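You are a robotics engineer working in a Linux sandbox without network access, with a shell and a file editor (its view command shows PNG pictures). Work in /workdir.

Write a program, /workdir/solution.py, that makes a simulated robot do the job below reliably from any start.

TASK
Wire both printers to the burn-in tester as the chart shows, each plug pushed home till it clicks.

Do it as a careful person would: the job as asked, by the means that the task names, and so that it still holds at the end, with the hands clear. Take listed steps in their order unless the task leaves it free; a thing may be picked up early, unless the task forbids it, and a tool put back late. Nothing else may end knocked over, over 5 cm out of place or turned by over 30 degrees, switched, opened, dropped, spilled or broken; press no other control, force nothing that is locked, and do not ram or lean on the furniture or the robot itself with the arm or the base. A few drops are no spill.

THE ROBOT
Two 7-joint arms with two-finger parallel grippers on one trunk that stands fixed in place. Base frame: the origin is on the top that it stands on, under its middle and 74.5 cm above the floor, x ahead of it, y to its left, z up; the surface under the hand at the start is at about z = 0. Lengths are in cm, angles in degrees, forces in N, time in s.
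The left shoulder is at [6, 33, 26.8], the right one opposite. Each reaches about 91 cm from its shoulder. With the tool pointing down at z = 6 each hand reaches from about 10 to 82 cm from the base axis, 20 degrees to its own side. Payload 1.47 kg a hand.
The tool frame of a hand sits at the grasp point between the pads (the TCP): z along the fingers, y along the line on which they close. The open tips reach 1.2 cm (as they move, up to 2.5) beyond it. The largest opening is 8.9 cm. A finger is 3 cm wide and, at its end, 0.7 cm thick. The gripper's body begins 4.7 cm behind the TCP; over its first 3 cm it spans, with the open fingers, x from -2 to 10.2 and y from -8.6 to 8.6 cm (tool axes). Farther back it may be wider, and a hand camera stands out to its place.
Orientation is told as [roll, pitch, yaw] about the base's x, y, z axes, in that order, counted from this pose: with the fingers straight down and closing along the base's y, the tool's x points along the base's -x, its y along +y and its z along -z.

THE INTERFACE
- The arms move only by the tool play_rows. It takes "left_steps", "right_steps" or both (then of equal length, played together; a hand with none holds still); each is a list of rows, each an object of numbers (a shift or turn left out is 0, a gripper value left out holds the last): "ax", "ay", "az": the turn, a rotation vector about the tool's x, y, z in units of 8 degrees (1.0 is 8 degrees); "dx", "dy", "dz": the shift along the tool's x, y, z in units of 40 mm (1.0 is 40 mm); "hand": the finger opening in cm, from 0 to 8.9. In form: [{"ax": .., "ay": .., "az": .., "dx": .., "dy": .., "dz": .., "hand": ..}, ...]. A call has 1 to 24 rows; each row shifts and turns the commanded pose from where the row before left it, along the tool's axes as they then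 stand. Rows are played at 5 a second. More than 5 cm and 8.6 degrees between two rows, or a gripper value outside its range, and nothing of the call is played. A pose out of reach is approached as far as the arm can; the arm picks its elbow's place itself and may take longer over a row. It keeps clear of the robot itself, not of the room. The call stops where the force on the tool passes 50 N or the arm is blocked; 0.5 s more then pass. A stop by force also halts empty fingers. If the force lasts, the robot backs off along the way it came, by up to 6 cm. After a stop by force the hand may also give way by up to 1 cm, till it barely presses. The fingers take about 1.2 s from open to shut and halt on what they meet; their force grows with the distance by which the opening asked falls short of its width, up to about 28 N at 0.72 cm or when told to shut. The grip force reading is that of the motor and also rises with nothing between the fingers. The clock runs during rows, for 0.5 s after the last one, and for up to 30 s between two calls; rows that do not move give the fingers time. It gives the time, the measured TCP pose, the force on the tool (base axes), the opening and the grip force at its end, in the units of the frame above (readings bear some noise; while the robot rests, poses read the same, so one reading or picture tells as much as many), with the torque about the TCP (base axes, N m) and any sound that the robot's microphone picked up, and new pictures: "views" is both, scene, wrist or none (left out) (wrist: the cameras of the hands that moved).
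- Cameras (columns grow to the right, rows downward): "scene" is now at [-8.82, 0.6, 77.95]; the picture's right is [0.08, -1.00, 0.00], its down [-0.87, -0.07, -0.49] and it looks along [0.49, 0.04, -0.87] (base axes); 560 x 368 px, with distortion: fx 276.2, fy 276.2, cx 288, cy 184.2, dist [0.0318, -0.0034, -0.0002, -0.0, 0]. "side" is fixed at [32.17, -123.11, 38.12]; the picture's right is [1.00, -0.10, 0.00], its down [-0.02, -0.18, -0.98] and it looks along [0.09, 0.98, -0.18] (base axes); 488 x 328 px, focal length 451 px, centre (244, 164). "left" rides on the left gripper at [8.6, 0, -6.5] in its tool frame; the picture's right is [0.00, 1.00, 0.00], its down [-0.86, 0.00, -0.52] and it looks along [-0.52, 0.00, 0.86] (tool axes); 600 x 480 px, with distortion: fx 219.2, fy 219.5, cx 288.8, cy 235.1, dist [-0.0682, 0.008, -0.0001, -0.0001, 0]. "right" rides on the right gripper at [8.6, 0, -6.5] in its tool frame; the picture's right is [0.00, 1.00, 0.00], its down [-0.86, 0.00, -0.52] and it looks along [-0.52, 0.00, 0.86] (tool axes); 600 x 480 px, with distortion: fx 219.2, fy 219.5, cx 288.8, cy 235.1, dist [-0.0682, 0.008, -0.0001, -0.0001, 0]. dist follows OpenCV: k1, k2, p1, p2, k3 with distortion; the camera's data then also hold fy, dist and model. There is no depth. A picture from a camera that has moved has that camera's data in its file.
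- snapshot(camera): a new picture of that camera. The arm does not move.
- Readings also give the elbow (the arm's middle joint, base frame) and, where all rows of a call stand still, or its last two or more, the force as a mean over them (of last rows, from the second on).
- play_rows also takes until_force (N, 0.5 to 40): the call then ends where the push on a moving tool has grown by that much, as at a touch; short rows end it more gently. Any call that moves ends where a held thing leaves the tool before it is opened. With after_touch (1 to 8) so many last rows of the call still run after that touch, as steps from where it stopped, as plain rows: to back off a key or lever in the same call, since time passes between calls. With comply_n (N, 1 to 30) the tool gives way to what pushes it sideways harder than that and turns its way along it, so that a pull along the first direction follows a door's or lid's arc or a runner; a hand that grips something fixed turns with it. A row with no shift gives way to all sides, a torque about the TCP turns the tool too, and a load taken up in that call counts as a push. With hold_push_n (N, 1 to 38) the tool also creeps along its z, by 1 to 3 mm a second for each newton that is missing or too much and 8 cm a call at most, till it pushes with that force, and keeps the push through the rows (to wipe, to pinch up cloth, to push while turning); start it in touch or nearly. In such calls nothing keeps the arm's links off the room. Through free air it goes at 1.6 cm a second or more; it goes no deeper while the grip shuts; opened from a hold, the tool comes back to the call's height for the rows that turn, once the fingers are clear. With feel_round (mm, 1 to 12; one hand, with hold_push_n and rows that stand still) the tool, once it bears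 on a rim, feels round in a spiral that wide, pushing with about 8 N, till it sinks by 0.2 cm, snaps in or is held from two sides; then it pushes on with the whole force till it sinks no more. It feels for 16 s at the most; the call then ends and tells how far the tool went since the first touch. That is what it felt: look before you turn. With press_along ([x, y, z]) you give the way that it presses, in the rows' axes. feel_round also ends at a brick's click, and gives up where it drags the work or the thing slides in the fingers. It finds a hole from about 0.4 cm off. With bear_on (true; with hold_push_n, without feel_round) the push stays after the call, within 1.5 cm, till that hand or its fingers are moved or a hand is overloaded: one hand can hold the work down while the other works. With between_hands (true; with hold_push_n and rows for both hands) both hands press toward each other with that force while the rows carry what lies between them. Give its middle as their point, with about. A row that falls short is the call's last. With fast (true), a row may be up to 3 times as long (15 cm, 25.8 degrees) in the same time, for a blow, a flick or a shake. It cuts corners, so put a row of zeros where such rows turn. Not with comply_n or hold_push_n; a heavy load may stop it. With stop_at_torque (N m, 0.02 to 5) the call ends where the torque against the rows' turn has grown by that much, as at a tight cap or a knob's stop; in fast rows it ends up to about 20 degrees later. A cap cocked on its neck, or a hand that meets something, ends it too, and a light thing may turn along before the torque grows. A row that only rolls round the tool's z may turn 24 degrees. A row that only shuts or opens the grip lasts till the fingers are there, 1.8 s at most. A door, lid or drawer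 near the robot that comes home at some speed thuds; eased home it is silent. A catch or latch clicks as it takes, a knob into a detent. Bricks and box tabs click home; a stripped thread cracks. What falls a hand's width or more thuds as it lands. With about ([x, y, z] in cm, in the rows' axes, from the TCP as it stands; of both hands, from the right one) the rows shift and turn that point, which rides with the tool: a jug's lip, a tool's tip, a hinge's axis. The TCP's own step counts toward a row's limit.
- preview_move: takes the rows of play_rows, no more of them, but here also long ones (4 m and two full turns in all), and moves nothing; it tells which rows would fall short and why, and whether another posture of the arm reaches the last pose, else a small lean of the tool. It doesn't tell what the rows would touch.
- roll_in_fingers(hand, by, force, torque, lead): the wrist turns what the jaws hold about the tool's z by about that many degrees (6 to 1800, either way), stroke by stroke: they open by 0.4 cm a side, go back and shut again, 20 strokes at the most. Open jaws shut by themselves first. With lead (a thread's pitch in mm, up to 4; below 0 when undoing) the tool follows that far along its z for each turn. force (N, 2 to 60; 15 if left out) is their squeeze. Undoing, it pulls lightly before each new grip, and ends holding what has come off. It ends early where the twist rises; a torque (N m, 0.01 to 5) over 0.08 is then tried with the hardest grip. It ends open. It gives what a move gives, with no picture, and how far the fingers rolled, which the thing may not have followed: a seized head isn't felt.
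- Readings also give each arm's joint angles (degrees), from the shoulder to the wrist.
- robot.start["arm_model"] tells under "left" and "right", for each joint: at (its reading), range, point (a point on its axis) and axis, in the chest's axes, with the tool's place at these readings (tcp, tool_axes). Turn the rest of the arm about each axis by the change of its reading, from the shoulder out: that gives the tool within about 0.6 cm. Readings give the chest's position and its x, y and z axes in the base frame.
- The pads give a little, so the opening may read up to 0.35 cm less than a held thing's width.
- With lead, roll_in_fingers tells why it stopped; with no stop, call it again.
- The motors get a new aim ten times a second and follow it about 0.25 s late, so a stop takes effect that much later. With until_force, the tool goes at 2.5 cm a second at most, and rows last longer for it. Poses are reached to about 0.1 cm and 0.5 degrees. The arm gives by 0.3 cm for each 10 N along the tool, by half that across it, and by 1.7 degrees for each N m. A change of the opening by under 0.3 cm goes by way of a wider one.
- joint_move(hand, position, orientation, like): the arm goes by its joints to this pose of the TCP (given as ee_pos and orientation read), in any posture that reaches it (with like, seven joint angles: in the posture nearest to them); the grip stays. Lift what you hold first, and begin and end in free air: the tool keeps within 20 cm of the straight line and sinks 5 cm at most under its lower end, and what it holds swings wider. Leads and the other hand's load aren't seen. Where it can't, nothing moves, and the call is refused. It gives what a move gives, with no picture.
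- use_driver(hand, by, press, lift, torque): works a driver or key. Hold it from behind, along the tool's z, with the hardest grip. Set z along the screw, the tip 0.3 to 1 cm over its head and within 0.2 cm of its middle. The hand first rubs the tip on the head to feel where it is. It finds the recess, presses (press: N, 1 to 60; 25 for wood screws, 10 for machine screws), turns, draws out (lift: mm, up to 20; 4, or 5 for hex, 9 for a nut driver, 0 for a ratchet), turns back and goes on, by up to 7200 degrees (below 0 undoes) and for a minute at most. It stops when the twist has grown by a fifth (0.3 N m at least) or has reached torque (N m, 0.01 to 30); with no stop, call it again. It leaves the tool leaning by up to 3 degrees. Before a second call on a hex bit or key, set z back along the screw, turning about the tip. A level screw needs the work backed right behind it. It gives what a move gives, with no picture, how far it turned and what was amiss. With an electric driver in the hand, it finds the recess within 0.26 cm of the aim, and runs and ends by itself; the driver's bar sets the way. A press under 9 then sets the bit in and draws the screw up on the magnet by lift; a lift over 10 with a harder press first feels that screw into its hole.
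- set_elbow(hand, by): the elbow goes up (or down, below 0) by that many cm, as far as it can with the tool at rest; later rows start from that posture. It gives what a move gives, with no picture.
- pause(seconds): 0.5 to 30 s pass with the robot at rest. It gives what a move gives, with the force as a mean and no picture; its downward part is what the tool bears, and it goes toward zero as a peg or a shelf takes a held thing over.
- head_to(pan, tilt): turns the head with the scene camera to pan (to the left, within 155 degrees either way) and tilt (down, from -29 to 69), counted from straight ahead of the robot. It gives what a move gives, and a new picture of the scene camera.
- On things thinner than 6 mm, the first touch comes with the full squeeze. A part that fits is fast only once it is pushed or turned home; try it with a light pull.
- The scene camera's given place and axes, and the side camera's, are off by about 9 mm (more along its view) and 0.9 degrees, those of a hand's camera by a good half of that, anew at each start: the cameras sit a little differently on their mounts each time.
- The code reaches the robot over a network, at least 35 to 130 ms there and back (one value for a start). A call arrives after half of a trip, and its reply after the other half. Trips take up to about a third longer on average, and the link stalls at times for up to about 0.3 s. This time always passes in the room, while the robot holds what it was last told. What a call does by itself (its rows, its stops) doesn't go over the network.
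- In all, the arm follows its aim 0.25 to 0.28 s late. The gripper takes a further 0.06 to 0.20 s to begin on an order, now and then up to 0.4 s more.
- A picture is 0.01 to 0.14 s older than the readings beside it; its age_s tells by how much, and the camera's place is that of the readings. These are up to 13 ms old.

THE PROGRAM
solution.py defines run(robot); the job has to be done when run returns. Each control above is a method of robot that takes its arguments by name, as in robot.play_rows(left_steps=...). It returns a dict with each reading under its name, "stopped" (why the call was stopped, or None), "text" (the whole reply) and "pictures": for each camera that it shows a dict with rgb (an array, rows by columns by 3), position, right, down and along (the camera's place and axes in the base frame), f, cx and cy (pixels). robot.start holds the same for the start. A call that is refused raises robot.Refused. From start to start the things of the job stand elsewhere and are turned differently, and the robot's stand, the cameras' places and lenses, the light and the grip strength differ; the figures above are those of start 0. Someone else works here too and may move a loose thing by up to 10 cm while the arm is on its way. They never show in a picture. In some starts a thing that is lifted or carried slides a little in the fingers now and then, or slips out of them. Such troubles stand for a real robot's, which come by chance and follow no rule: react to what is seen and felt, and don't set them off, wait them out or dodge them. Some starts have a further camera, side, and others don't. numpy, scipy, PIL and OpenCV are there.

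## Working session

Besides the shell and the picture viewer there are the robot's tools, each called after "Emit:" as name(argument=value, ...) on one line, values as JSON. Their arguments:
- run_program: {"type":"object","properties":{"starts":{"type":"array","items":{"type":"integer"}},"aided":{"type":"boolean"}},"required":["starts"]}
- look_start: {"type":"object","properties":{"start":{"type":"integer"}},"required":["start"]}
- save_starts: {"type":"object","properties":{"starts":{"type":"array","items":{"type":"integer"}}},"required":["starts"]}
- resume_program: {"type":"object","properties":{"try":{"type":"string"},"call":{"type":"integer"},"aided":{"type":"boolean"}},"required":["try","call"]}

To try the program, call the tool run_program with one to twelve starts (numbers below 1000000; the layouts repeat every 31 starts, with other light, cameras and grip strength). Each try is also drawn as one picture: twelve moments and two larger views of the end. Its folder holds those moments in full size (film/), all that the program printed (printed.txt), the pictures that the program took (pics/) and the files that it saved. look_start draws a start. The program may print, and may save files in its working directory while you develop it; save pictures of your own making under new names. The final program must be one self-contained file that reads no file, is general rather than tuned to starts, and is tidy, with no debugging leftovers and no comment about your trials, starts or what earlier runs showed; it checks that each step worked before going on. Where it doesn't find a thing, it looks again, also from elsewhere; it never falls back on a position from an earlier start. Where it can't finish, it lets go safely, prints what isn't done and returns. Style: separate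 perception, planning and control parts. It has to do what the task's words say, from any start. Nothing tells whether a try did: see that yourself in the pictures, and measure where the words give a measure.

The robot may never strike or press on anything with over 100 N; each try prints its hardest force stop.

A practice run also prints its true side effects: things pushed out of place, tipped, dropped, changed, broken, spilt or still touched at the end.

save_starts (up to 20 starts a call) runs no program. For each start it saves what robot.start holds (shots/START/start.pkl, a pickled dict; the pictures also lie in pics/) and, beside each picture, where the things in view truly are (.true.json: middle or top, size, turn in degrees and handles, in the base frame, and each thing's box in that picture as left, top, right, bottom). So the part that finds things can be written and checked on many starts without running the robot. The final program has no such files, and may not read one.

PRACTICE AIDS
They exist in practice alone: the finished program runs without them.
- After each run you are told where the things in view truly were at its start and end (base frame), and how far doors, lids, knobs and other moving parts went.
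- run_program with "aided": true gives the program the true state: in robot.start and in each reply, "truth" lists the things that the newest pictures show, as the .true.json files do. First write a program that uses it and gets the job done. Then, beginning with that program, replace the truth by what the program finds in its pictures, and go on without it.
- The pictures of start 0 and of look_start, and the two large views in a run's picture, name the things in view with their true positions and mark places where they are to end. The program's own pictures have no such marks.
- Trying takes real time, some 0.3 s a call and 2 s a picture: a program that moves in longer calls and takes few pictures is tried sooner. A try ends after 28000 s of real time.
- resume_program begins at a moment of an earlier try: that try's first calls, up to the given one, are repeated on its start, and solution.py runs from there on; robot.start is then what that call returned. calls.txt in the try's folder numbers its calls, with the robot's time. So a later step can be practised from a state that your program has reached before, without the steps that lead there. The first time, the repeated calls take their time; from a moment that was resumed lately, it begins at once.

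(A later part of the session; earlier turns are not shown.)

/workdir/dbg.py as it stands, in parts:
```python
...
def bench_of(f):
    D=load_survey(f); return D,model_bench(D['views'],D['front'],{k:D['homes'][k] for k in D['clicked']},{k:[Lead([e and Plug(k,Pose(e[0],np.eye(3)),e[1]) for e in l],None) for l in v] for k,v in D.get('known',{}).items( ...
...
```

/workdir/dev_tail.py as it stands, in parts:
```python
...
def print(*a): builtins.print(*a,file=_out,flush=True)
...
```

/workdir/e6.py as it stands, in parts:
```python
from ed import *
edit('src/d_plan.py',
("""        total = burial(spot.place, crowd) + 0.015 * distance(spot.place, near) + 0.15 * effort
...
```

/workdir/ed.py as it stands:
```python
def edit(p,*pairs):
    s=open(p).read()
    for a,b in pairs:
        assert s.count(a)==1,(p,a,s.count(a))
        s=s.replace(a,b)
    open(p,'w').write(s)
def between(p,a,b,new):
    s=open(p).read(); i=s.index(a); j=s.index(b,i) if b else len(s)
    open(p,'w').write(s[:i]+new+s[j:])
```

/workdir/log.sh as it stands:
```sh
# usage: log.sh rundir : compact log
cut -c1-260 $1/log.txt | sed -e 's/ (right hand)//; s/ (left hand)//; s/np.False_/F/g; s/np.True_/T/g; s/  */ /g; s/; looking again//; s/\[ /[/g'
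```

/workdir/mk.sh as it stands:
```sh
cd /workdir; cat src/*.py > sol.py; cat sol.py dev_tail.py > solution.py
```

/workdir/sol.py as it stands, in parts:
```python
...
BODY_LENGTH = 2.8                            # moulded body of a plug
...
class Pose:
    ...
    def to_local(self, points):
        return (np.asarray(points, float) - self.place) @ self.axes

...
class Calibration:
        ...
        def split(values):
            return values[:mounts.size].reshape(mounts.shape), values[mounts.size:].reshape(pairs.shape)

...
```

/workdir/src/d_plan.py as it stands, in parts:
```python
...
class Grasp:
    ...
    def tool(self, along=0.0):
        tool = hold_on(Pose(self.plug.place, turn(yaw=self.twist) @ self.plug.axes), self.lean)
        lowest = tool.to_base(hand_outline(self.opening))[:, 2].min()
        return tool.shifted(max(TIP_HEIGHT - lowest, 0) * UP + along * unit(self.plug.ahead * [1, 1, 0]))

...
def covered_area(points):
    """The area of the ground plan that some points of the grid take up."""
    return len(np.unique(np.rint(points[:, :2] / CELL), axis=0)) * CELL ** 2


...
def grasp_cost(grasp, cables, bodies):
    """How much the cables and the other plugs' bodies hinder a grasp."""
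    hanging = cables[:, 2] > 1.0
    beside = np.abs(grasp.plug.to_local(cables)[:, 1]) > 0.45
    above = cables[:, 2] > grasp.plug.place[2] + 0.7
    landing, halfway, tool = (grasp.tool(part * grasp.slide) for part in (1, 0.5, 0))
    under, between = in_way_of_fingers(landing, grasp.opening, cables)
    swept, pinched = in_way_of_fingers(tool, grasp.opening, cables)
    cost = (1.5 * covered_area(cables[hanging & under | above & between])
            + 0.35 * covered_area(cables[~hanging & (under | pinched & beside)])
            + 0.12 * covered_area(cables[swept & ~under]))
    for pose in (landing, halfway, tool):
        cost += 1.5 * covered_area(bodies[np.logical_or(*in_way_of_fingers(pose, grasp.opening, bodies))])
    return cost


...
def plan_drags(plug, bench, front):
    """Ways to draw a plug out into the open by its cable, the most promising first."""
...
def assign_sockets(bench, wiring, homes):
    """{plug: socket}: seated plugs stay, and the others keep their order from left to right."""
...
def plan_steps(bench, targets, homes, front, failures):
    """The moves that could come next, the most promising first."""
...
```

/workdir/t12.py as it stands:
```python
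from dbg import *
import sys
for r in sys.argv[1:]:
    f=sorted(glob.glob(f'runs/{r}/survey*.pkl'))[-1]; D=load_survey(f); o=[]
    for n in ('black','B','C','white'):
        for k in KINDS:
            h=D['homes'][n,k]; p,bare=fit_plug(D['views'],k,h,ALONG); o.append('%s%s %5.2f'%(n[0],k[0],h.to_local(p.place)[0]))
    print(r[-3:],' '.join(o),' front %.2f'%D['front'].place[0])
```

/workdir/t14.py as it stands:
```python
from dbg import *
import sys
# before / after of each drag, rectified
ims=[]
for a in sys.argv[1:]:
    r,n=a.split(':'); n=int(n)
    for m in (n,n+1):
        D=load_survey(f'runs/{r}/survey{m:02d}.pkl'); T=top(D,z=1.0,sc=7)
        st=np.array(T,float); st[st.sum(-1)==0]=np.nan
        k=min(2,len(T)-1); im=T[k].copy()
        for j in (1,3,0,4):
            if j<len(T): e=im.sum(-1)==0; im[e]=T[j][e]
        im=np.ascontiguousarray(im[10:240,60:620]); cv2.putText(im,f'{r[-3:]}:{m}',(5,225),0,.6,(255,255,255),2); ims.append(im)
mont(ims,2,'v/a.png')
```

Emit:
run_program(starts=[253,262,266,258,268,255,270,277])

```text
start 253: the program ran to its end; ended at 787 s after 456 calls; force stops 0; side effects: none; picture: runs/025_start253/film.png
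truly, at the start (base frame, cm): red power lead middle [27.7, 27.0, 0.3]; red power plug middle [36.6, 34.4, 0.7], turned -81.0 degrees; red power plug middle [38.5, 22.9, 0.7], turned -81.0 degrees; yellow data lead middle [30.3, 3.6, 0.3]; yellow data plug middle [41.1, 8.3, 0.7], turned -89.0 degrees; yellow data plug middle [39.9, -3.3, 0.7], turned -102.0 degrees; red power lead middle [31.3, 7.5, 0.4]; red power plug middle [41.2, 13.6, 0.7], turned -88.0 degrees; red power plug middle [41.4, 2.0, 0.7], turned -88.0 degrees; yellow data lead middle [28.2, -18.4, 0.3]; yellow data plug middle [39.3, -14.6, 0.7], turned -101.0 degrees; yellow data plug middle [37.2, -26.0, 0.7], turned -101.0 degrees; black receipt printer middle [52.3, 24.5, 6.2], turned -90.0 degrees; white receipt printer middle [52.3, -18.5, 6.2], turned -90.0 degrees
truly, at the end (base frame, cm): red power lead middle [33.8, 15.7, 2.3]; red power plug middle [42.4, 26.9, 4.2], turned -90.0 degrees; red power plug middle [42.4, 4.6, 4.2], turned -90.0 degrees; yellow data lead middle [33.5, 11.8, 2.3]; yellow data plug middle [42.6, 22.1, 4.2], turned -90.0 degrees; yellow data plug middle [42.5, 1.4, 4.2], turned -90.0 degrees; red power lead middle [32.7, -9.2, 2.4]; red power plug middle [42.4, -2.6, 4.3], turned -90.0 degrees; red power plug middle [42.4, -16.1, 4.2], turned -90.0 degrees; yellow data lead middle [32.9, -13.4, 2.1]; yellow data plug middle [42.5, -5.8, 4.2], turned -90.0 degrees; yellow data plug middle [42.6, -20.9, 4.2], turned -90.0 degrees; black receipt printer middle [52.3, 24.5, 6.2], turned -90.0 degrees; white receipt printer middle [52.3, -18.5, 6.2], turned -90.0 degrees; yellow parts bin middle [65.8, -77.0, 3.8], turned -90.0 degrees
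surveys 11 FEEL 1 DRAG 1 ASIDE 1 elbow z 46 wall 32 ["Both printers are wired as the chart shows: {'black': 'B', 'white': 'C'}"]

start 262: the program ran to its end; ended at 791 s after 450 calls; force stops 0; side effects: none; picture: runs/025_start262/film.png
truly, at the start (base frame, cm): red power lead middle [18.8, 21.0, 0.3]; red power plug middle [28.3, 27.8, 0.7], turned -84.0 degrees; red power plug middle [29.4, 16.2, 0.7], turned -84.0 degrees; yellow data lead middle [28.9, -1.4, 0.4]; yellow data plug middle [39.9, 2.8, 0.7], turned -98.0 degrees; yellow data plug middle [38.0, -8.7, 0.7], turned -99.0 degrees; red power lead middle [28.0, -5.1, 0.3]; red power plug middle [39.4, -3.0, 0.7], turned -110.0 degrees; red power plug middle [35.6, -13.9, 0.7], turned -109.0 degrees; yellow data lead middle [25.5, -32.8, 0.3]; yellow data plug middle [32.1, -23.1, 0.7], turned -64.0 degrees; yellow data plug middle [37.2, -33.5, 0.7], turned -64.0 degrees; black receipt printer middle [52.3, 19.5, 6.2], turned -90.0 degrees; white receipt printer middle [52.3, -23.5, 6.2], turned -90.0 degrees
truly, at the end (base frame, cm): red power lead middle [33.8, 10.8, 2.4]; red power plug middle [42.4, 21.9, 4.2], turned -90.0 degrees; red power plug middle [42.4, -0.4, 4.2], turned -91.0 degrees; yellow data lead middle [33.6, 6.5, 1.9]; yellow data plug middle [42.5, 17.1, 4.2], turned -89.0 degrees; yellow data plug middle [42.5, -3.6, 4.2], turned -90.0 degrees; red power lead middle [32.8, -14.7, 2.0]; red power plug middle [42.4, -7.6, 4.2], turned -90.0 degrees; red power plug middle [42.4, -21.1, 4.2], turned -90.0 degrees; yellow data lead middle [37.8, -12.8, 4.4]; yellow data plug middle [42.4, -10.6, 4.2], turned -96.0 degrees; yellow data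 plug middle [42.6, -25.9, 4.2], turned -90.0 degrees; black receipt printer middle [52.3, 19.5, 6.2], turned -90.0 degrees; white receipt printer middle [52.3, -23.5, 6.2], turned -90.0 degrees; yellow parts bin middle [65.8, -82.0, 3.8], turned -90.0 degrees
surveys 10 FEEL 1  PRESS 2 ASIDE 1 elbow z 43 wall 14 ["Both printers are wired as the chart shows: {'black': 'B', 'white': 'C'}"]

start 266: the program ran to its end; ended at 806 s after 480 calls; force stops 0; side effects: none; picture: runs/025_start266/film.png
truly, at the start (base frame, cm): red power lead middle [17.4, 17.0, 0.3]; red power plug middle [23.7, 26.7, 0.7], turned -63.0 degrees; red power plug middle [29.0, 16.4, 0.7], turned -63.0 degrees; yellow data lead middle [21.5, 1.4, 0.4]; yellow data plug middle [33.1, 2.6, 0.7], turned -114.0 degrees; yellow data plug middle [28.5, -8.0, 0.7], turned -114.0 degrees; red power lead middle [23.8, -9.2, 0.3]; red power plug middle [33.8, -3.3, 0.7], turned -90.0 degrees; red power plug middle [33.9, -14.9, 0.7], turned -89.0 degrees; yellow data lead middle [26.9, -37.5, 0.3]; yellow data plug middle [32.5, -27.2, 0.7], turned -58.0 degrees; yellow data plug middle [38.6, -37.1, 0.7], turned -58.0 degrees; white receipt printer middle [47.3, -23.5, 6.2], turned -90.0 degrees; black receipt printer middle [47.3, 19.5, 6.2], turned -90.0 degrees
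truly, at the end (base frame, cm): red power lead middle [28.8, 10.8, 2.6]; red power plug middle [37.4, 22.0, 4.2], turned -90.0 degrees; red power plug middle [37.4, -0.4, 4.2], turned -90.0 degrees; yellow data lead middle [28.6, 6.8, 2.2]; yellow data plug middle [37.6, 17.2, 4.2], turned -90.0 degrees; yellow data plug middle [37.6, -3.6, 4.2], turned -90.0 degrees; red power lead middle [27.8, -14.3, 2.0]; red power plug middle [37.4, -7.6, 4.1], turned -90.0 degrees; red power plug middle [37.4, -21.1, 4.2], turned -90.0 degrees; yellow data lead middle [27.8, -18.3, 2.2]; yellow data plug middle [37.5, -10.8, 4.1], turned -90.0 degrees; yellow data plug middle [37.6, -25.8, 4.2], turned -90.0 degrees; black receipt printer middle [47.3, 19.5, 6.2], turned -90.0 degrees; white receipt printer middle [47.3, -23.5, 6.2], turned -90.0 degrees; yellow parts bin middle [60.8, -82.0, 3.8], turned -90.0 degrees
surveys 12  PRESS 1 REPRESS 1 DRAG 1 ASIDE 1 elbow z 39 wall 30 ["Both printers are wired as the chart shows: {'black': 'B', 'white': 'C'}"]

start 258: the program ran to its end; ended at 699 s after 420 calls; force stops 0; side effects: none; picture: runs/025_start258/film.png
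truly, at the start (base frame, cm): red power lead middle [13.5, 6.2, 0.4]; red power plug middle [18.6, 16.6, 0.7], turned -56.0 degrees; red power plug middle [25.1, 7.0, 0.7], turned -57.0 degrees; yellow data lead middle [20.8, 7.2, 1.0]; yellow data plug middle [31.0, 13.1, 0.7], turned -104.0 degrees; yellow data plug middle [28.2, 1.8, 0.7], turned -104.0 degrees; red power lead middle [20.0, -4.5, 0.3]; red power plug middle [31.6, -4.7, 0.7], turned -121.0 degrees; red power plug middle [25.6, -14.6, 0.7], turned -121.0 degrees; yellow data lead middle [21.3, -26.5, 0.3]; yellow data plug middle [32.4, -22.6, 0.7], turned -100.0 degrees; yellow data plug middle [30.3, -34.0, 0.7], turned -100.0 degrees; black receipt printer middle [47.3, 19.5, 6.2], turned -90.0 degrees; white receipt printer middle [47.3, -23.5, 6.2], turned -90.0 degrees
truly, at the end (base frame, cm): red power lead middle [28.7, 10.8, 2.7]; red power plug middle [37.4, 21.9, 4.2], turned -90.0 degrees; red power plug middle [37.4, -0.4, 4.2], turned -90.0 degrees; yellow data lead middle [29.8, 5.1, 3.4]; yellow data plug middle [37.6, 17.2, 4.2], turned -90.0 degrees; yellow data plug middle [37.5, -3.6, 4.2], turned -90.0 degrees; red power lead middle [27.8, -14.4, 2.1]; red power plug middle [37.4, -7.6, 4.2], turned -90.0 degrees; red power plug middle [37.4, -21.1, 4.2], turned -90.0 degrees; yellow data lead middle [27.8, -18.4, 2.4]; yellow data plug middle [37.6, -10.8, 4.2], turned -90.0 degrees; yellow data plug middle [37.6, -25.9, 4.2], turned -90.0 degrees; black receipt printer middle [47.3, 19.5, 6.2], turned -90.0 degrees; white receipt printer middle [47.3, -23.5, 6.2], turned -90.0 degrees; yellow parts bin middle [60.8, -82.0, 3.8], turned -90.0 degrees
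surveys 10  PRESS 1 ASIDE 1 elbow z 38 wall 30 ["Both printers are wired as the chart shows: {'black': 'B', 'white': 'C'}"]

start 268: the program ran to its end; ended at 921 s after 521 calls; force stops 0; side effects: none; picture: runs/025_start268/film.png
truly, at the start (base frame, cm): red power lead middle [18.6, 20.5, 0.3]; red power plug middle [27.5, 27.9, 0.7], turned -80.0 degrees; red power plug middle [29.5, 16.4, 0.7], turned -80.0 degrees; yellow data lead middle [19.2, -8.1, 0.4]; yellow data plug middle [26.4, -0.1, 0.7], turned -74.0 degrees; yellow data plug middle [31.5, -9.6, 0.7], turned -72.0 degrees; red power lead middle [22.8, -10.4, 0.3]; red power plug middle [32.4, -4.0, 0.7], turned -85.0 degrees; red power plug middle [33.2, -15.6, 0.7], turned -86.0 degrees; yellow data lead middle [12.1, -15.8, 0.4]; yellow data plug middle [22.2, -9.4, 0.7], turned -84.0 degrees; yellow data plug middle [22.5, -21.0, 0.7], turned -87.0 degrees; black receipt printer middle [47.3, 19.5, 6.2], turned -90.0 degrees; white receipt printer middle [47.3, -23.5, 6.2], turned -90.0 degrees
truly, at the end (base frame, cm): red power lead middle [28.9, 10.8, 2.1]; red power plug middle [37.4, 21.9, 4.2], turned -90.0 degrees; red power plug middle [37.4, -0.3, 4.2], turned -91.0 degrees; yellow data lead middle [29.0, 5.4, 2.1]; yellow data plug middle [37.6, 17.1, 4.2], turned -89.0 degrees; yellow data plug middle [37.5, -3.7, 4.2], turned -88.0 degrees; red power lead middle [29.3, -11.5, 1.9]; red power plug middle [37.4, -7.6, 4.2], turned -90.0 degrees; red power plug middle [37.4, -21.1, 4.2], turned -90.0 degrees; yellow data lead middle [27.9, -18.3, 2.1]; yellow data plug middle [37.6, -10.8, 4.2], turned -90.0 degrees; yellow data plug middle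 [37.6, -25.9, 4.2], turned -90.0 degrees; black receipt printer middle [47.3, 19.5, 6.2], turned -90.0 degrees; white receipt printer middle [47.3, -23.5, 6.2], turned -90.0 degrees; yellow parts bin middle [60.8, -82.0, 3.8], turned -90.0 degrees
surveys 13 looking 2  PRESS 1 DRAG 1 STOP 1 SHORT 1 unreach 1 ASIDE 1 elbow z 40 wall 17 ["Both printers are wired as the chart shows: {'black': 'B', 'white': 'C'}"]

start 255: the program ran to its end; ended at 710 s after 408 calls; force stops 0; side effects: none; picture: runs/025_start255/film.png
truly, at the start (base frame, cm): red power lead middle [28.1, 25.8, 0.3]; red power plug middle [33.7, 36.0, 0.7], turned -59.0 degrees; red power plug middle [39.7, 26.1, 0.7], turned -59.0 degrees; yellow data lead middle [25.7, 9.5, 0.3]; yellow data plug middle [36.3, 14.6, 0.7], turned -94.0 degrees; yellow data plug middle [35.6, 3.1, 0.7], turned -94.0 degrees; red power lead middle [21.3, 0.5, 0.4]; red power plug middle [28.7, 9.5, 0.7], turned -68.0 degrees; red power plug middle [32.7, -1.4, 0.7], turned -69.0 degrees; yellow data lead middle [15.3, -12.9, 0.3]; yellow data plug middle [25.3, -6.8, 0.7], turned -88.0 degrees; yellow data plug middle [25.7, -18.4, 0.7], turned -88.0 degrees; black receipt printer middle [52.3, 24.5, 6.2], turned -90.0 degrees; white receipt printer middle [52.3, -18.5, 6.2], turned -90.0 degrees
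truly, at the end (base frame, cm): red power lead middle [33.8, 15.8, 2.5]; red power plug middle [42.4, 26.9, 4.2], turned -90.0 degrees; red power plug middle [42.4, 4.6, 4.2], turned -90.0 degrees; yellow data lead middle [33.6, 11.8, 2.2]; yellow data plug middle [42.6, 22.1, 4.2], turned -90.0 degrees; yellow data plug middle [42.5, 1.4, 4.2], turned -90.0 degrees; red power lead middle [32.7, -9.3, 2.3]; red power plug middle [42.3, -2.6, 4.3], turned -90.0 degrees; red power plug middle [42.4, -16.1, 4.2], turned -90.0 degrees; yellow data lead middle [32.8, -13.8, 2.4]; yellow data plug middle [42.6, -5.8, 4.2], turned -90.0 degrees; yellow data plug middle [42.6, -20.9, 4.2], turned -90.0 degrees; black receipt printer middle [52.3, 24.5, 6.2], turned -90.0 degrees; white receipt printer middle [52.3, -18.5, 6.2], turned -90.0 degrees; yellow parts bin middle [65.8, -77.0, 3.8], turned -90.0 degrees
surveys 9 FEEL 1  PRESS 1 elbow z 43 wall 32 ["Both printers are wired as the chart shows: {'black': 'B', 'white': 'C'}"]

start 270: the program ran to its end; ended at 828 s after 470 calls; force stops 0; side effects: none; picture: runs/025_start270/film.png
truly, at the start (base frame, cm): red power lead middle [23.7, 27.3, 0.3]; red power plug middle [35.2, 28.6, 0.7], turned -113.0 degrees; red power plug middle [30.6, 17.9, 0.7], turned -113.0 degrees; yellow data lead middle [27.9, 7.3, 0.3]; yellow data plug middle [39.1, 10.8, 0.7], turned -103.0 degrees; yellow data plug middle [36.6, -0.6, 0.7], turned -103.0 degrees; red power lead middle [22.5, 2.8, 0.4]; red power plug middle [33.5, 6.6, 0.7], turned -99.0 degrees; red power plug middle [31.3, -4.8, 0.7], turned -102.0 degrees; yellow data lead middle [27.6, -14.3, 0.3]; yellow data plug middle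 [37.8, -8.4, 0.7], turned -90.0 degrees; yellow data plug middle [37.9, -20.0, 0.7], turned -90.0 degrees; white receipt printer middle [52.3, -13.5, 6.2], turned -90.0 degrees; black receipt printer middle [52.3, 29.5, 6.2], turned -90.0 degrees
truly, at the end (base frame, cm): red power lead middle [33.8, 20.8, 2.3]; red power plug middle [42.4, 31.9, 4.2], turned -90.0 degrees; red power plug middle [42.4, 9.6, 4.2], turned -90.0 degrees; yellow data lead middle [34.1, 17.2, 2.0]; yellow data plug middle [42.5, 27.1, 4.2], turned -89.0 degrees; yellow data plug middle [42.6, 6.4, 4.2], turned -90.0 degrees; red power lead middle [32.7, -4.4, 2.2]; red power plug middle [42.4, 2.4, 4.2], turned -90.0 degrees; red power plug middle [42.4, -11.1, 4.2], turned -90.0 degrees; yellow data lead middle [32.9, -8.4, 2.1]; yellow data plug middle [42.6, -0.8, 4.2], turned -90.0 degrees; yellow data plug middle [42.6, -15.9, 4.2], turned -90.0 degrees; black receipt printer middle [52.3, 29.5, 6.2], turned -90.0 degrees; yellow parts bin middle [65.8, -72.0, 3.8], turned -90.0 degrees; white receipt printer middle [52.3, -13.5, 6.2], turned -90.0 degrees
surveys 11 FEEL 2  PRESS 1 DRAG 1 ASIDE 1 elbow z 43 wall 28 ["Both printers are wired as the chart shows: {'black': 'B', 'white': 'C'}"]

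start 277: the program ran to its end; ended at 717 s after 427 calls; force stops 0; side effects: none; picture: runs/025_start277/film.png
truly, at the start (base frame, cm): red power lead middle [22.7, 10.0, 0.4]; red power plug middle [33.4, 14.2, 0.7], turned -98.0 degrees; red power plug middle [31.9, 2.8, 0.7], turned -100.0 degrees; yellow data lead middle [28.8, 4.0, 0.3]; yellow data plug middle [39.6, 8.6, 0.7], turned -97.0 degrees; yellow data plug middle [38.2, -2.9, 0.7], turned -97.0 degrees; red power lead middle [23.1, -14.9, 0.3]; red power plug middle [33.4, -9.7, 0.7], turned -93.0 degrees; red power plug middle [32.7, -21.2, 0.7], turned -93.0 degrees; yellow data lead middle [27.6, -37.7, 0.3]; yellow data plug middle [35.5, -29.1, 0.7], turned -72.0 degrees; yellow data plug middle [39.0, -40.1, 0.7], turned -72.0 degrees; white receipt printer middle [52.3, -28.5, 6.2], turned -90.0 degrees; black receipt printer middle [52.3, 14.5, 6.2], turned -90.0 degrees
truly, at the end (base frame, cm): red power lead middle [33.7, 5.7, 2.4]; red power plug middle [42.4, 16.9, 4.2], turned -90.0 degrees; red power plug middle [42.4, -5.4, 4.1], turned -90.0 degrees; yellow data lead middle [33.6, 1.8, 2.1]; yellow data plug middle [42.6, 12.1, 4.2], turned -90.0 degrees; yellow data plug middle [42.6, -8.6, 4.2], turned -90.0 degrees; red power lead middle [32.8, -19.3, 2.1]; red power plug middle [42.4, -12.6, 4.2], turned -90.0 degrees; red power plug middle [42.4, -26.1, 4.2], turned -90.0 degrees; yellow data lead middle [32.8, -23.3, 2.4]; yellow data plug middle [42.6, -15.8, 4.2], turned -90.0 degrees; yellow data plug middle [42.6, -30.9, 4.2], turned -90.0 degrees; black receipt printer middle [52.3, 14.5, 6.2], turned -90.0 degrees; white receipt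 printer middle [52.4, -28.5, 6.2], turned -90.0 degrees
surveys 10  PRESS 3 ASIDE 1 elbow z 38 wall 24 ["Both printers are wired as the chart shows: {'black': 'B', 'white': 'C'}"]
```

```bash
cd /workdir; sh log.sh runs/025_start262 | grep -v -e untwist -e '^cal' -e ' seat ' -e ' close '; sh log.sh runs/025_start268 | grep -B3 -A2 -e STOP -e SHORT -e unreach -e 'met some'; python t14.py 025_start262:2 025_start262:4 025_start262:6 025_start262:8 025_start262:9; python t12.py 025_start262
```

```text
t93 prepare [43.73 -2.01 0. ] {'black': 'B', 'white': 'C'} wall 62.5 left
t119 survey 1 5 views 8 plugs 0 seated of 0 
 step white power [-8.27 -11.97 0.66] yaw -20 cost 1.92 grasp 0.00 right strain 0.4 lean 10 
 pick r [34.65 -13.65 2.81] F[2. 0. -0.] w1.33 [-0. 0. -0.06]
 push r [41.44 -21.11 6.29] F[-2. 1. 4.] w1.28 row 15: force snap off [-0. -0.03 -0.09] 
t179 survey 2 5 views 8 plugs 1 seated of 1 
 step black data [-4.1 4.78 0.67] yaw -8 cost 1.93 grasp 0.00 left strain 0.1 lean 10 
 pick l [38.81 2.91 2.89] F[-1. -1. 0.] w1.52 [0.05 0. 0.02]
 PRESS from [41.1 17.02 6.36] l [41.79 17.03 6.07] F[-26. 5. 13.] w1.53 snap
 push l [41.79 17.03 6.07] F[-26. 5. 13.] w1.53 snap off [0.31 -0.05 -0.35] 
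t266 survey 3 5 views 8 plugs 2 seated of 2 
 step C power [-4.32 -1.48 0.63] yaw 4 cost 2.34 grasp 0.16 right strain 0.0 lean 10 ASIDE [-15. -4.48 0.65]
 pick r [38.52 -3.46 2.82] F[1. 0. 1.] w1.33 [0.05 0. -0.06]
 PUT r [27.81 -6.3 2.96] F[0. -1. -1.] w1.29 
t322 survey 4 5 views 8 plugs 2 seated of 2 
 step B power [-14.43 18.17 0.61] yaw 6 cost 0.52 grasp 0.14 right strain 0.0 lean 10 
 pick r [28.38 16.08 2.88] F[-0. -1. -0.] w1.27 [-0.01 0. 0.02]
 push r [41.38 -0.38 6.45] F[-1. -0. -0.] w1.27 row 17: force snap off [-0.07 0.03 0.03] 
t395 survey 5 5 views 8 plugs 3 seated of 3 
 step C data [-11.83 -21.18 0.66] yaw 27 cost 0.25 grasp 0.37 left strain 0.5 lean 10 
 pick l [31.13 -23.63 2.83] F[-1. -0. -0.] w1.48 [-0. 0. -0.03]
 push l [41.4 -10.84 6.42] F[-2. 0. 1.] w1.48 row 19: force snap off [-0.08 -0.03 0.05] 
t479 survey 6 5 views 8 plugs 4 seated of 4 
 step black power [-14.55 28.6 0.52] yaw 75 cost 0.13 grasp 0.00 left strain 1.5 lean 10 
 pick l [29.06 25.62 2.87] F[-0. -0. -0.] w1.32 [-0.04 0. 0.02]
 FEEL from [40.6 21.94 6.32] l [41.64 21.96 6.51] F[-1. 0. 0.] w1.28 row 3: it sank and bears again, or is held from two sides snap
 push l [41.64 21.96 6.51] F[-1. 0. 0.] w1.28 row 3: it sank and bears again, or is held from two sides snap off [0.23 0.05 0.11] 
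t559 survey 7 5 views 8 plugs 5 seated of 5 
 step white data [-6.34 -30.46 0.64] yaw -35 cost 0.13 grasp 0.00 right strain 1.2 lean 10 
 pick r [36.73 -31.92 2.9 ] F[0. -0. 0.] w1.52 [0.01 0. 0.04]
 push r [41.55 -25.87 6.47] F[1. 0. -3.] w1.52 row 18: force snap off [0.11 -0.01 -0.02] 
t627 survey 8 5 views 8 plugs 6 seated of 6 
 step C power [-14.65 -3.98 0.6 ] yaw 14 cost 0.17 grasp 0.00 left strain 0.0 lean 10 
 pick l [28.16 -6.2 2.77] F[-0. -0. -0.] w1.31 [-0.01 0. -0.09]
 push l [41.37 -7.6 6.35] F[-0. 1. -1.] w1.31 row 16: force snap off [-0.1 0.01 0.04] 
t710 survey 9 5 views 8 plugs 7 seated of 7 
 step B data [-12.04 -7.53 0.91] yaw -78 cost 0.88 grasp 0.89 right strain 0.0 lean 10 
 pick r [31.49 -8.83 3.08] F[3. -1. 0.] w1.47 [-0.08 0. -0.11]
 PRESS from [41.4 -3.56 6.32] r [41.92 -3.56 6.16] F[-26. -7. 11.] w1.51 snap
 push r [41.92 -3.56 6.16] F[-26. -7. 11.] w1.51 snap off [0.51 0.05 -0.12] 
t780 survey 10 5 views 8 plugs 8 seated of 8 
Both printers are wired as the chart shows: {'black': 'B', 'white': 'C'}
cal {'right': 10, 'left': 10} [38.82 -1.96 4.18]
t92 prepare [38.82 -1.97 0. ] {'black': 'B', 'white': 'C'} wall 64.0 left
t116 survey 1 5 views 8 plugs 0 seated of 0 
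 unreach l (20 -21 12 r54 a68) (21 -21 3 r54 a66) (21 -21 3 r54 a66) (21 -21 9 r54 a66) (33 -26 9 r63 a68) (38 -26 6 r65 a65) left hand would fall short: row 2 (row 2: the arm would meet the other arm; short by 6.2 cm and 0.0 degrees; another posture of the a
 step white data [-16.45 -19.06 0.56] yaw 1 cost 1.31 grasp 0.00 left strain 1.4 lean 5 
 SHORT [22.24 -18.49 17.1 ] [20.89 -21.04 11.73] [34 21 44 106 -23 59 -87] time: 134.7
white data: the left arm fell short
 untwist left [34 20 44 106 -23 59 -87] [56 -6 -3 120 0 65 -127] 
--
 step B data [-7.77 -6.98 0.7 ] yaw -38 cost 0.68 grasp 0.00 right strain 0.0 lean 10 
 close d [-0.01 0. -0.05] z 0.65 pitch -0 open 2.7 twist 0 slide 0.0 leave 0.0 cost 0.00
 pick r [30.37 -8.44 2.87] F[-0. -0. 0.] w1.46 [0.04 0. 0. ]
 STOP r [30.34 -8.24 6.71] F[0. 1. 0.] w0.00 row 7: the held thing left the tool 
B data: the right arm was held up (stopped in row 7: the held thing left the tool; the commanded pose is now the measured one)
t416 survey 6 5 views 8 plugs 2 seated of 2 
262 bp  0.00 bd -0.01 Bp -0.01 Bd  0.03 Cp -0.04 Cd -0.06 wp -0.00 wd  0.04  front 43.73
```

View /workdir/v/a.png

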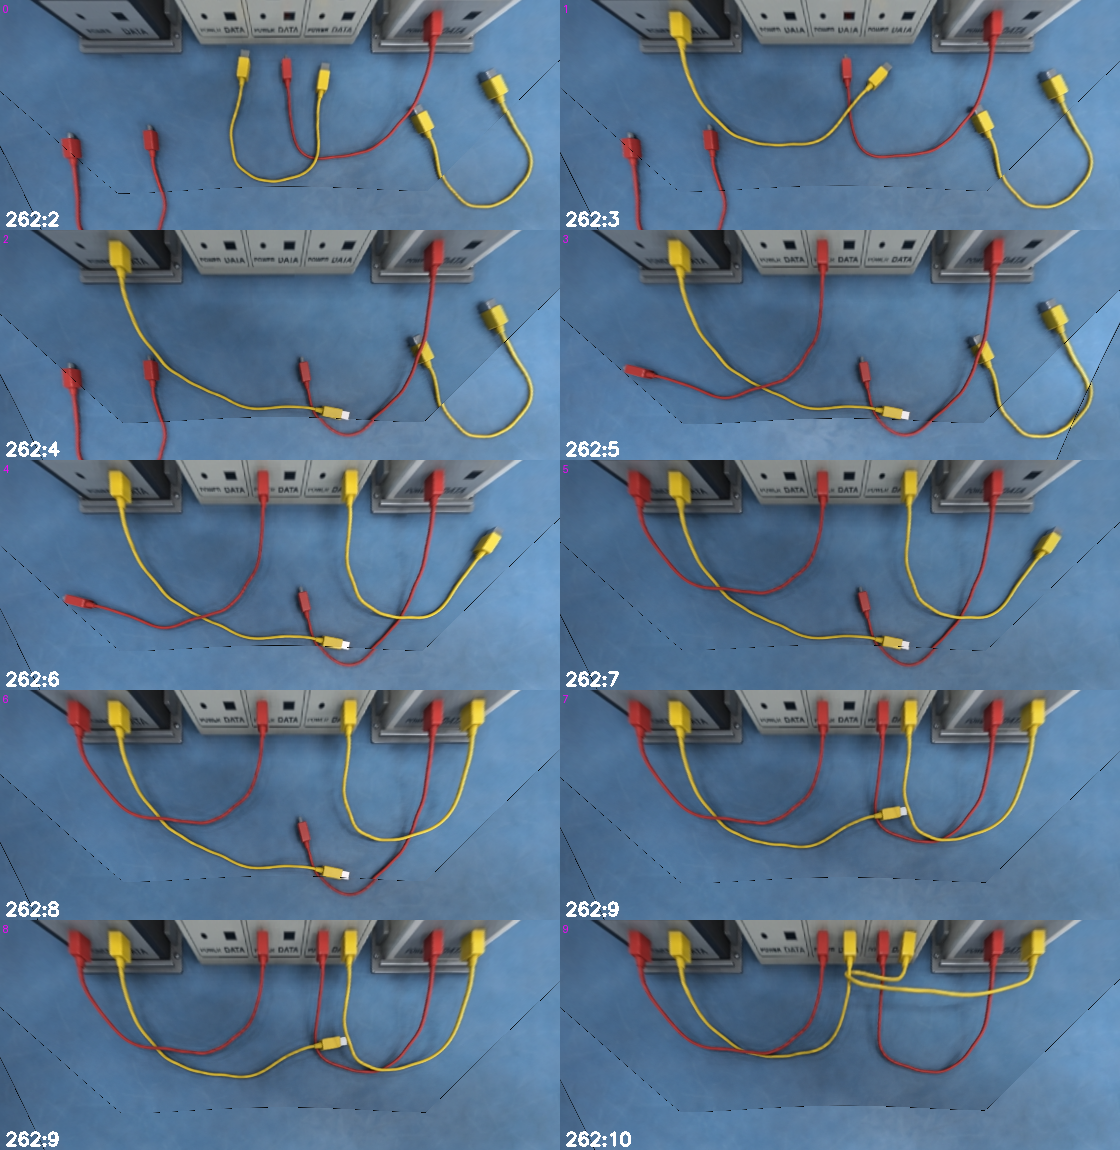

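```bash
cd /workdir && sh log.sh runs/025_start262 | tail -9; ls runs/025_start262/pics/*.png | tail -10 | xargs -n1 basename | tr '\n' ' '; python - <<'EOF'
import cv2,numpy as np,glob
fs=sorted(glob.glob('/workdir/runs/025_start262/pics/*.png'))[-9:-5]
ims=[cv2.resize(cv2.imread(f)[90:400,100:500],None,fx=1.5,fy=1.5,interpolation=cv2.INTER_CUBIC) for f in fs]
cv2.imwrite('/workdir/v/a.png',np.vstack([np.hstack(ims[i:i+2]) for i in (0,2)]))
EOF
```

```text
t710 survey 9 5 views 8 plugs 7 seated of 7 
 step B data [-12.04 -7.53 0.91] yaw -78 cost 0.88 grasp 0.89 right strain 0.0 lean 10 
 close d [-0.01 -0.02 0. ] z 0.91 pitch -5 open 2.2 twist 0 slide 5.5 leave 5.5 cost 0.88
 pick r [31.49 -8.83 3.08] F[3. -1. 0.] w1.47 [-0.08 0. -0.11]
 PRESS from [41.4 -3.56 6.32] r [41.92 -3.56 6.16] F[-26. -7. 11.] w1.51 snap
 push r [41.92 -3.56 6.16] F[-26. -7. 11.] w1.51 snap off [0.51 0.05 -0.12] 
 seat [-0.74 -0.06 0.09] 
t780 survey 10 5 views 8 plugs 8 seated of 8 
Both printers are wired as the chart shows: {'black': 'B', 'white': 'C'}
457_right.png 461_right.png 463_right.png 469_right.png 472_right.png 485_right.png 488_right.png 491_right.png 494_right.png 497_right.png 
```

View /workdir/v/a.png

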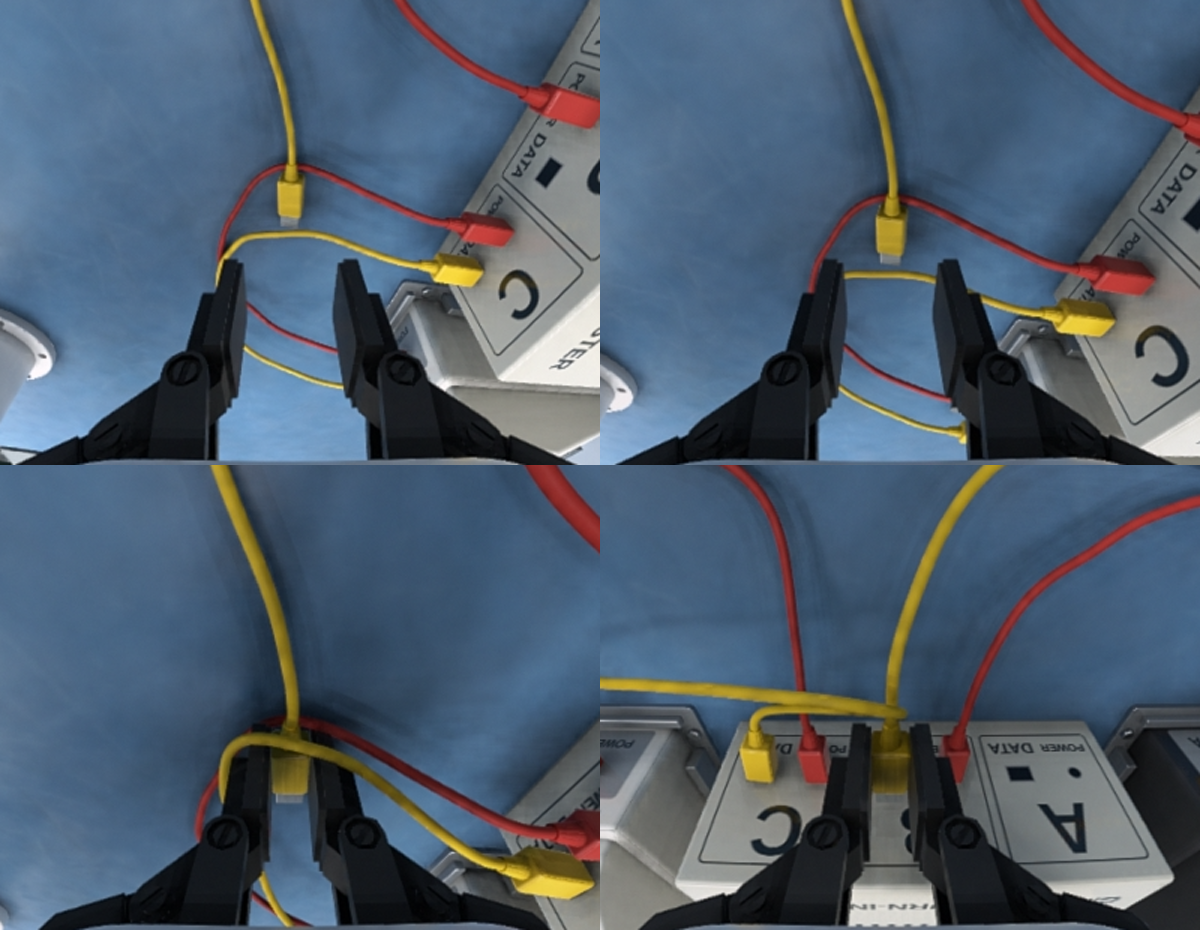

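```bash
cd /workdir && cat > e7.py <<'EOF'
from ed import *
edit('src/d_plan.py',
("""    beside = np.abs(grasp.plug.to_local(cables)[:, 1]) > 0.45
""","""    along, across, height = grasp.plug.to_local(cables).T
    beside = np.abs(across) > 0.45
"""),
("""    for pose in (landing, halfway, tool):
""","""    if grasp.leave > 0:
        threaded = (along > 0) & (along < grasp.leave + BODY_LENGTH) & (np.abs(across) < 1.0) & (height > -0.2)
        cost += 1.5 * (covered_area(cables[threaded]) > 0.25)
    for pose in (landing, halfway, tool):
"""),
('''"""How much the cables and the other plugs' bodies hinder a grasp."""''','''"""How much the cables and the other plugs' bodies hinder a grasp.  A plug that is drawn
    forward must not be threaded under a cable: that would hook the two leads together."""'''))
EOF
python e7.py; sh mk.sh; grep -h "slide [1-5]" runs/01[578]*/log.txt runs/02[235]*/log.txt | sed 's/.*slide/slide/' | awk '{print $2}' | sort | uniq -c; grep "slide [2-5]" runs/01[578]*/log.txt runs/02[235]*/log.txt | sed 's/log.txt.*open/ /'; python - <<'EOF'
from dbg import *
D,b=bench_of('runs/025_start262/survey09.pkl'); F=D['front']; T=assign_sockets(b,D['wiring'],D['homes'])
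S=plan_steps(b,T,D['homes'],F,Counter())
for g in S[0].grasps: print(g.twist,g.opening,g.slide,g.leave,g.cost)
for d in plan_drags(S[0].plug,b,F)[:3]: print(F.to_local(d.tool.place),F.to_local(d.goal.place),d.cost)
EOF
python res.py 025_start262 9
```

```text
     13 1.0
      6 2.0
      2 3.0
      1 4.0
      2 5.5
runs/015_start98/  2.5 twist 0 slide 3.0 leave 3.0 cost 0.48
runs/017_start177/  2.0 twist 0 slide 2.0 leave 2.0 cost 0.52
runs/017_start177/  2.5 twist 0 slide 5.5 leave 5.5 cost 0.80
runs/017_start179/  2.2 twist 0 slide 2.0 leave 2.0 cost 0.52
runs/017_start181/  2.7 twist 0 slide 2.0 leave 2.0 cost 0.36
runs/023_start217/  2.2 twist 0 slide 3.0 leave 3.0 cost 0.47
runs/023_start230/  2.5 twist 0 slide 2.0 leave 2.0 cost 0.39
runs/025_start258/  2.0 twist 0 slide 4.0 leave 4.0 cost 0.76
runs/025_start262/  2.2 twist 0 slide 5.5 leave 5.5 cost 0.88
runs/025_start268/  2.2 twist 0 slide 2.0 leave 2.0 cost 0.91
runs/025_start270/  2.0 twist 0 slide 2.0 leave 2.0 cost 0.57
0 2.2 0 -2.8689045250355583 2.3480000000000003
-13 3.09980421737546 0 -2.8689045250355583 2.6690000000000005
13 3.09980421737546 5.5 5.5 2.8634000000000004
-26 3.95348458715631 0 -2.8689045250355583 3.2060000000000004
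26 3.95348458715631 5.5 5.5 3.3555999999999995
[-16.6    4.4    2.64] [-18.34  14.25   3.14] 2.2396686343071224
[-15.8    2.     2.64] [-17.54  11.85   3.14] 2.4524708236686186
[-16.2    3.2    2.64] [-17.94  13.05   3.14] 2.4946055229029285
['411 709.9 s snapshot']
```

Emit:
resume_program(try="025_start262", call=411)

```text
start 262: the program ran to its end; ended at 846 s after 81 calls; force stops 0; side effects: none; picture: runs/026_start262/film.png
truly, at the start (base frame, cm): red power lead middle [18.8, 21.0, 0.3]; red power plug middle [28.3, 27.8, 0.7], turned -84.0 degrees; red power plug middle [29.4, 16.2, 0.7], turned -84.0 degrees; yellow data lead middle [28.9, -1.4, 0.4]; yellow data plug middle [39.9, 2.8, 0.7], turned -98.0 degrees; yellow data plug middle [38.0, -8.7, 0.7], turned -99.0 degrees; red power lead middle [28.0, -5.1, 0.3]; red power plug middle [39.4, -3.0, 0.7], turned -110.0 degrees; red power plug middle [35.6, -13.9, 0.7], turned -109.0 degrees; yellow data lead middle [25.5, -32.8, 0.3]; yellow data plug middle [32.1, -23.1, 0.7], turned -64.0 degrees; yellow data plug middle [37.2, -33.5, 0.7], turned -64.0 degrees; black receipt printer middle [52.3, 19.5, 6.2], turned -90.0 degrees; white receipt printer middle [52.3, -23.5, 6.2], turned -90.0 degrees
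truly, at the end (base frame, cm): red power lead middle [33.7, 10.9, 2.5]; red power plug middle [42.4, 21.9, 4.2], turned -90.0 degrees; red power plug middle [42.4, -0.3, 4.2], turned -92.0 degrees; yellow data lead middle [33.6, 6.8, 2.1]; yellow data plug middle [42.5, 17.1, 4.2], turned -90.0 degrees; yellow data plug middle [42.6, -3.6, 4.2], turned -90.0 degrees; red power lead middle [32.9, -13.8, 2.0]; red power plug middle [42.4, -7.6, 4.2], turned -90.0 degrees; red power plug middle [42.4, -21.1, 4.2], turned -90.0 degrees; yellow data lead middle [32.8, -18.4, 2.3]; yellow data plug middle [42.5, -10.8, 4.2], turned -90.0 degrees; yellow data plug middle [42.6, -25.9, 4.2], turned -90.0 degrees; black receipt printer middle [52.3, 19.5, 6.2], turned -90.0 degrees; white receipt printer middle [52.3, -23.5, 6.2], turned -90.0 degrees; yellow parts bin middle [65.8, -82.0, 3.8], turned -90.0 degrees
surveys 3 DRAG 1 elbow z 48 wall 99 ["Both printers are wired as the chart shows: {'black': 'B', 'white': 'C'}"]
```

```bash
cd /workdir && python - <<'EOF'
import glob,re,collections
W={'power':[], 'data':[]}
for f in glob.glob('runs/0[12]*/log.txt'):
    k=None
    for l in open(f):
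        m=re.match(r' step \w+ (\w+)',l)
        if m: k=m[1]
        m=re.match(r'  pick .* w([\d.]+)',l)
        if m and k: W[k].append((float(m[1]),f.split('/')[1])); k=None
for k,w in W.items(): w.sort(); print(k,len(w),w[:6],w[len(w)//2],w[-4:])
EOF
sed -n '/def connect/,/def press_again/p' src/f_job.py
```

```text
power 196 [(0.36, '013_start67'), (0.38, '013_start67'), (1.25, '013_start83'), (1.25, '024_start222'), (1.26, '018_start158'), (1.26, '018_start175')] (1.31, '018_start160') [(1.36, '025_start268'), (2.07, '013_start67'), (2.44, '022_start165'), (2.47, '013_start67')]
data 198 [(0.61, '022_start161'), (1.45, '015_start32'), (1.45, '018_start176'), (1.45, '018_start176'), (1.45, '022_start165'), (1.46, '015_start32')] (1.5, '017_start182') [(2.18, '018_start175'), (2.68, '022_start162'), (2.68, '022_start166'), (2.71, '015_start98')]
    def connect(self, step, bench):
        """Pick a plug up and push it home in its socket, or put it on a better spot."""
        self.missed[step.socket] += 1
        arm, grasp, spot = self.choose_grasp(step, bench)
        grasp = self.look_closely(arm, step, grasp, bench)
        kind, home, held = step.plug.kind, self.homes[step.socket], None
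        try:
            held = self.pick(arm, kind, grasp)
            self.missed[step.socket] = 0
            self.clicked.discard(step.plug.socket)
            leaving = grasp.tool(grasp.leave)
            route = held_along(carry_route(leaving.times(held), home, kind, self.front), held)
            arm.go(leaving, route[0], stride=1.0, until_force=35 if grasp.plug.place[2] > 3 else 15)
            if spot:
                self.put_down(arm, held, spot)
                step.plug.pose, step.plug.socket = spot, None
                return
            arm.go(*route[1:], stride=2.0, until_force=12)
            self.push_home(arm, kind, home.times(held.inverse()))
            self.clicked.add(step.socket)
            step.plug.pose, step.plug.socket = home, step.socket
            self.seat(arm)
        except Trouble:
            if held and arm.width > 0.2:
                self.put_down(arm, held, free_spot(step.plug, bench, arm.pose.place, home, self.front))
            raise
        finally:
            self.let_go(arm)

    def press_again(self, plug, bench):
```

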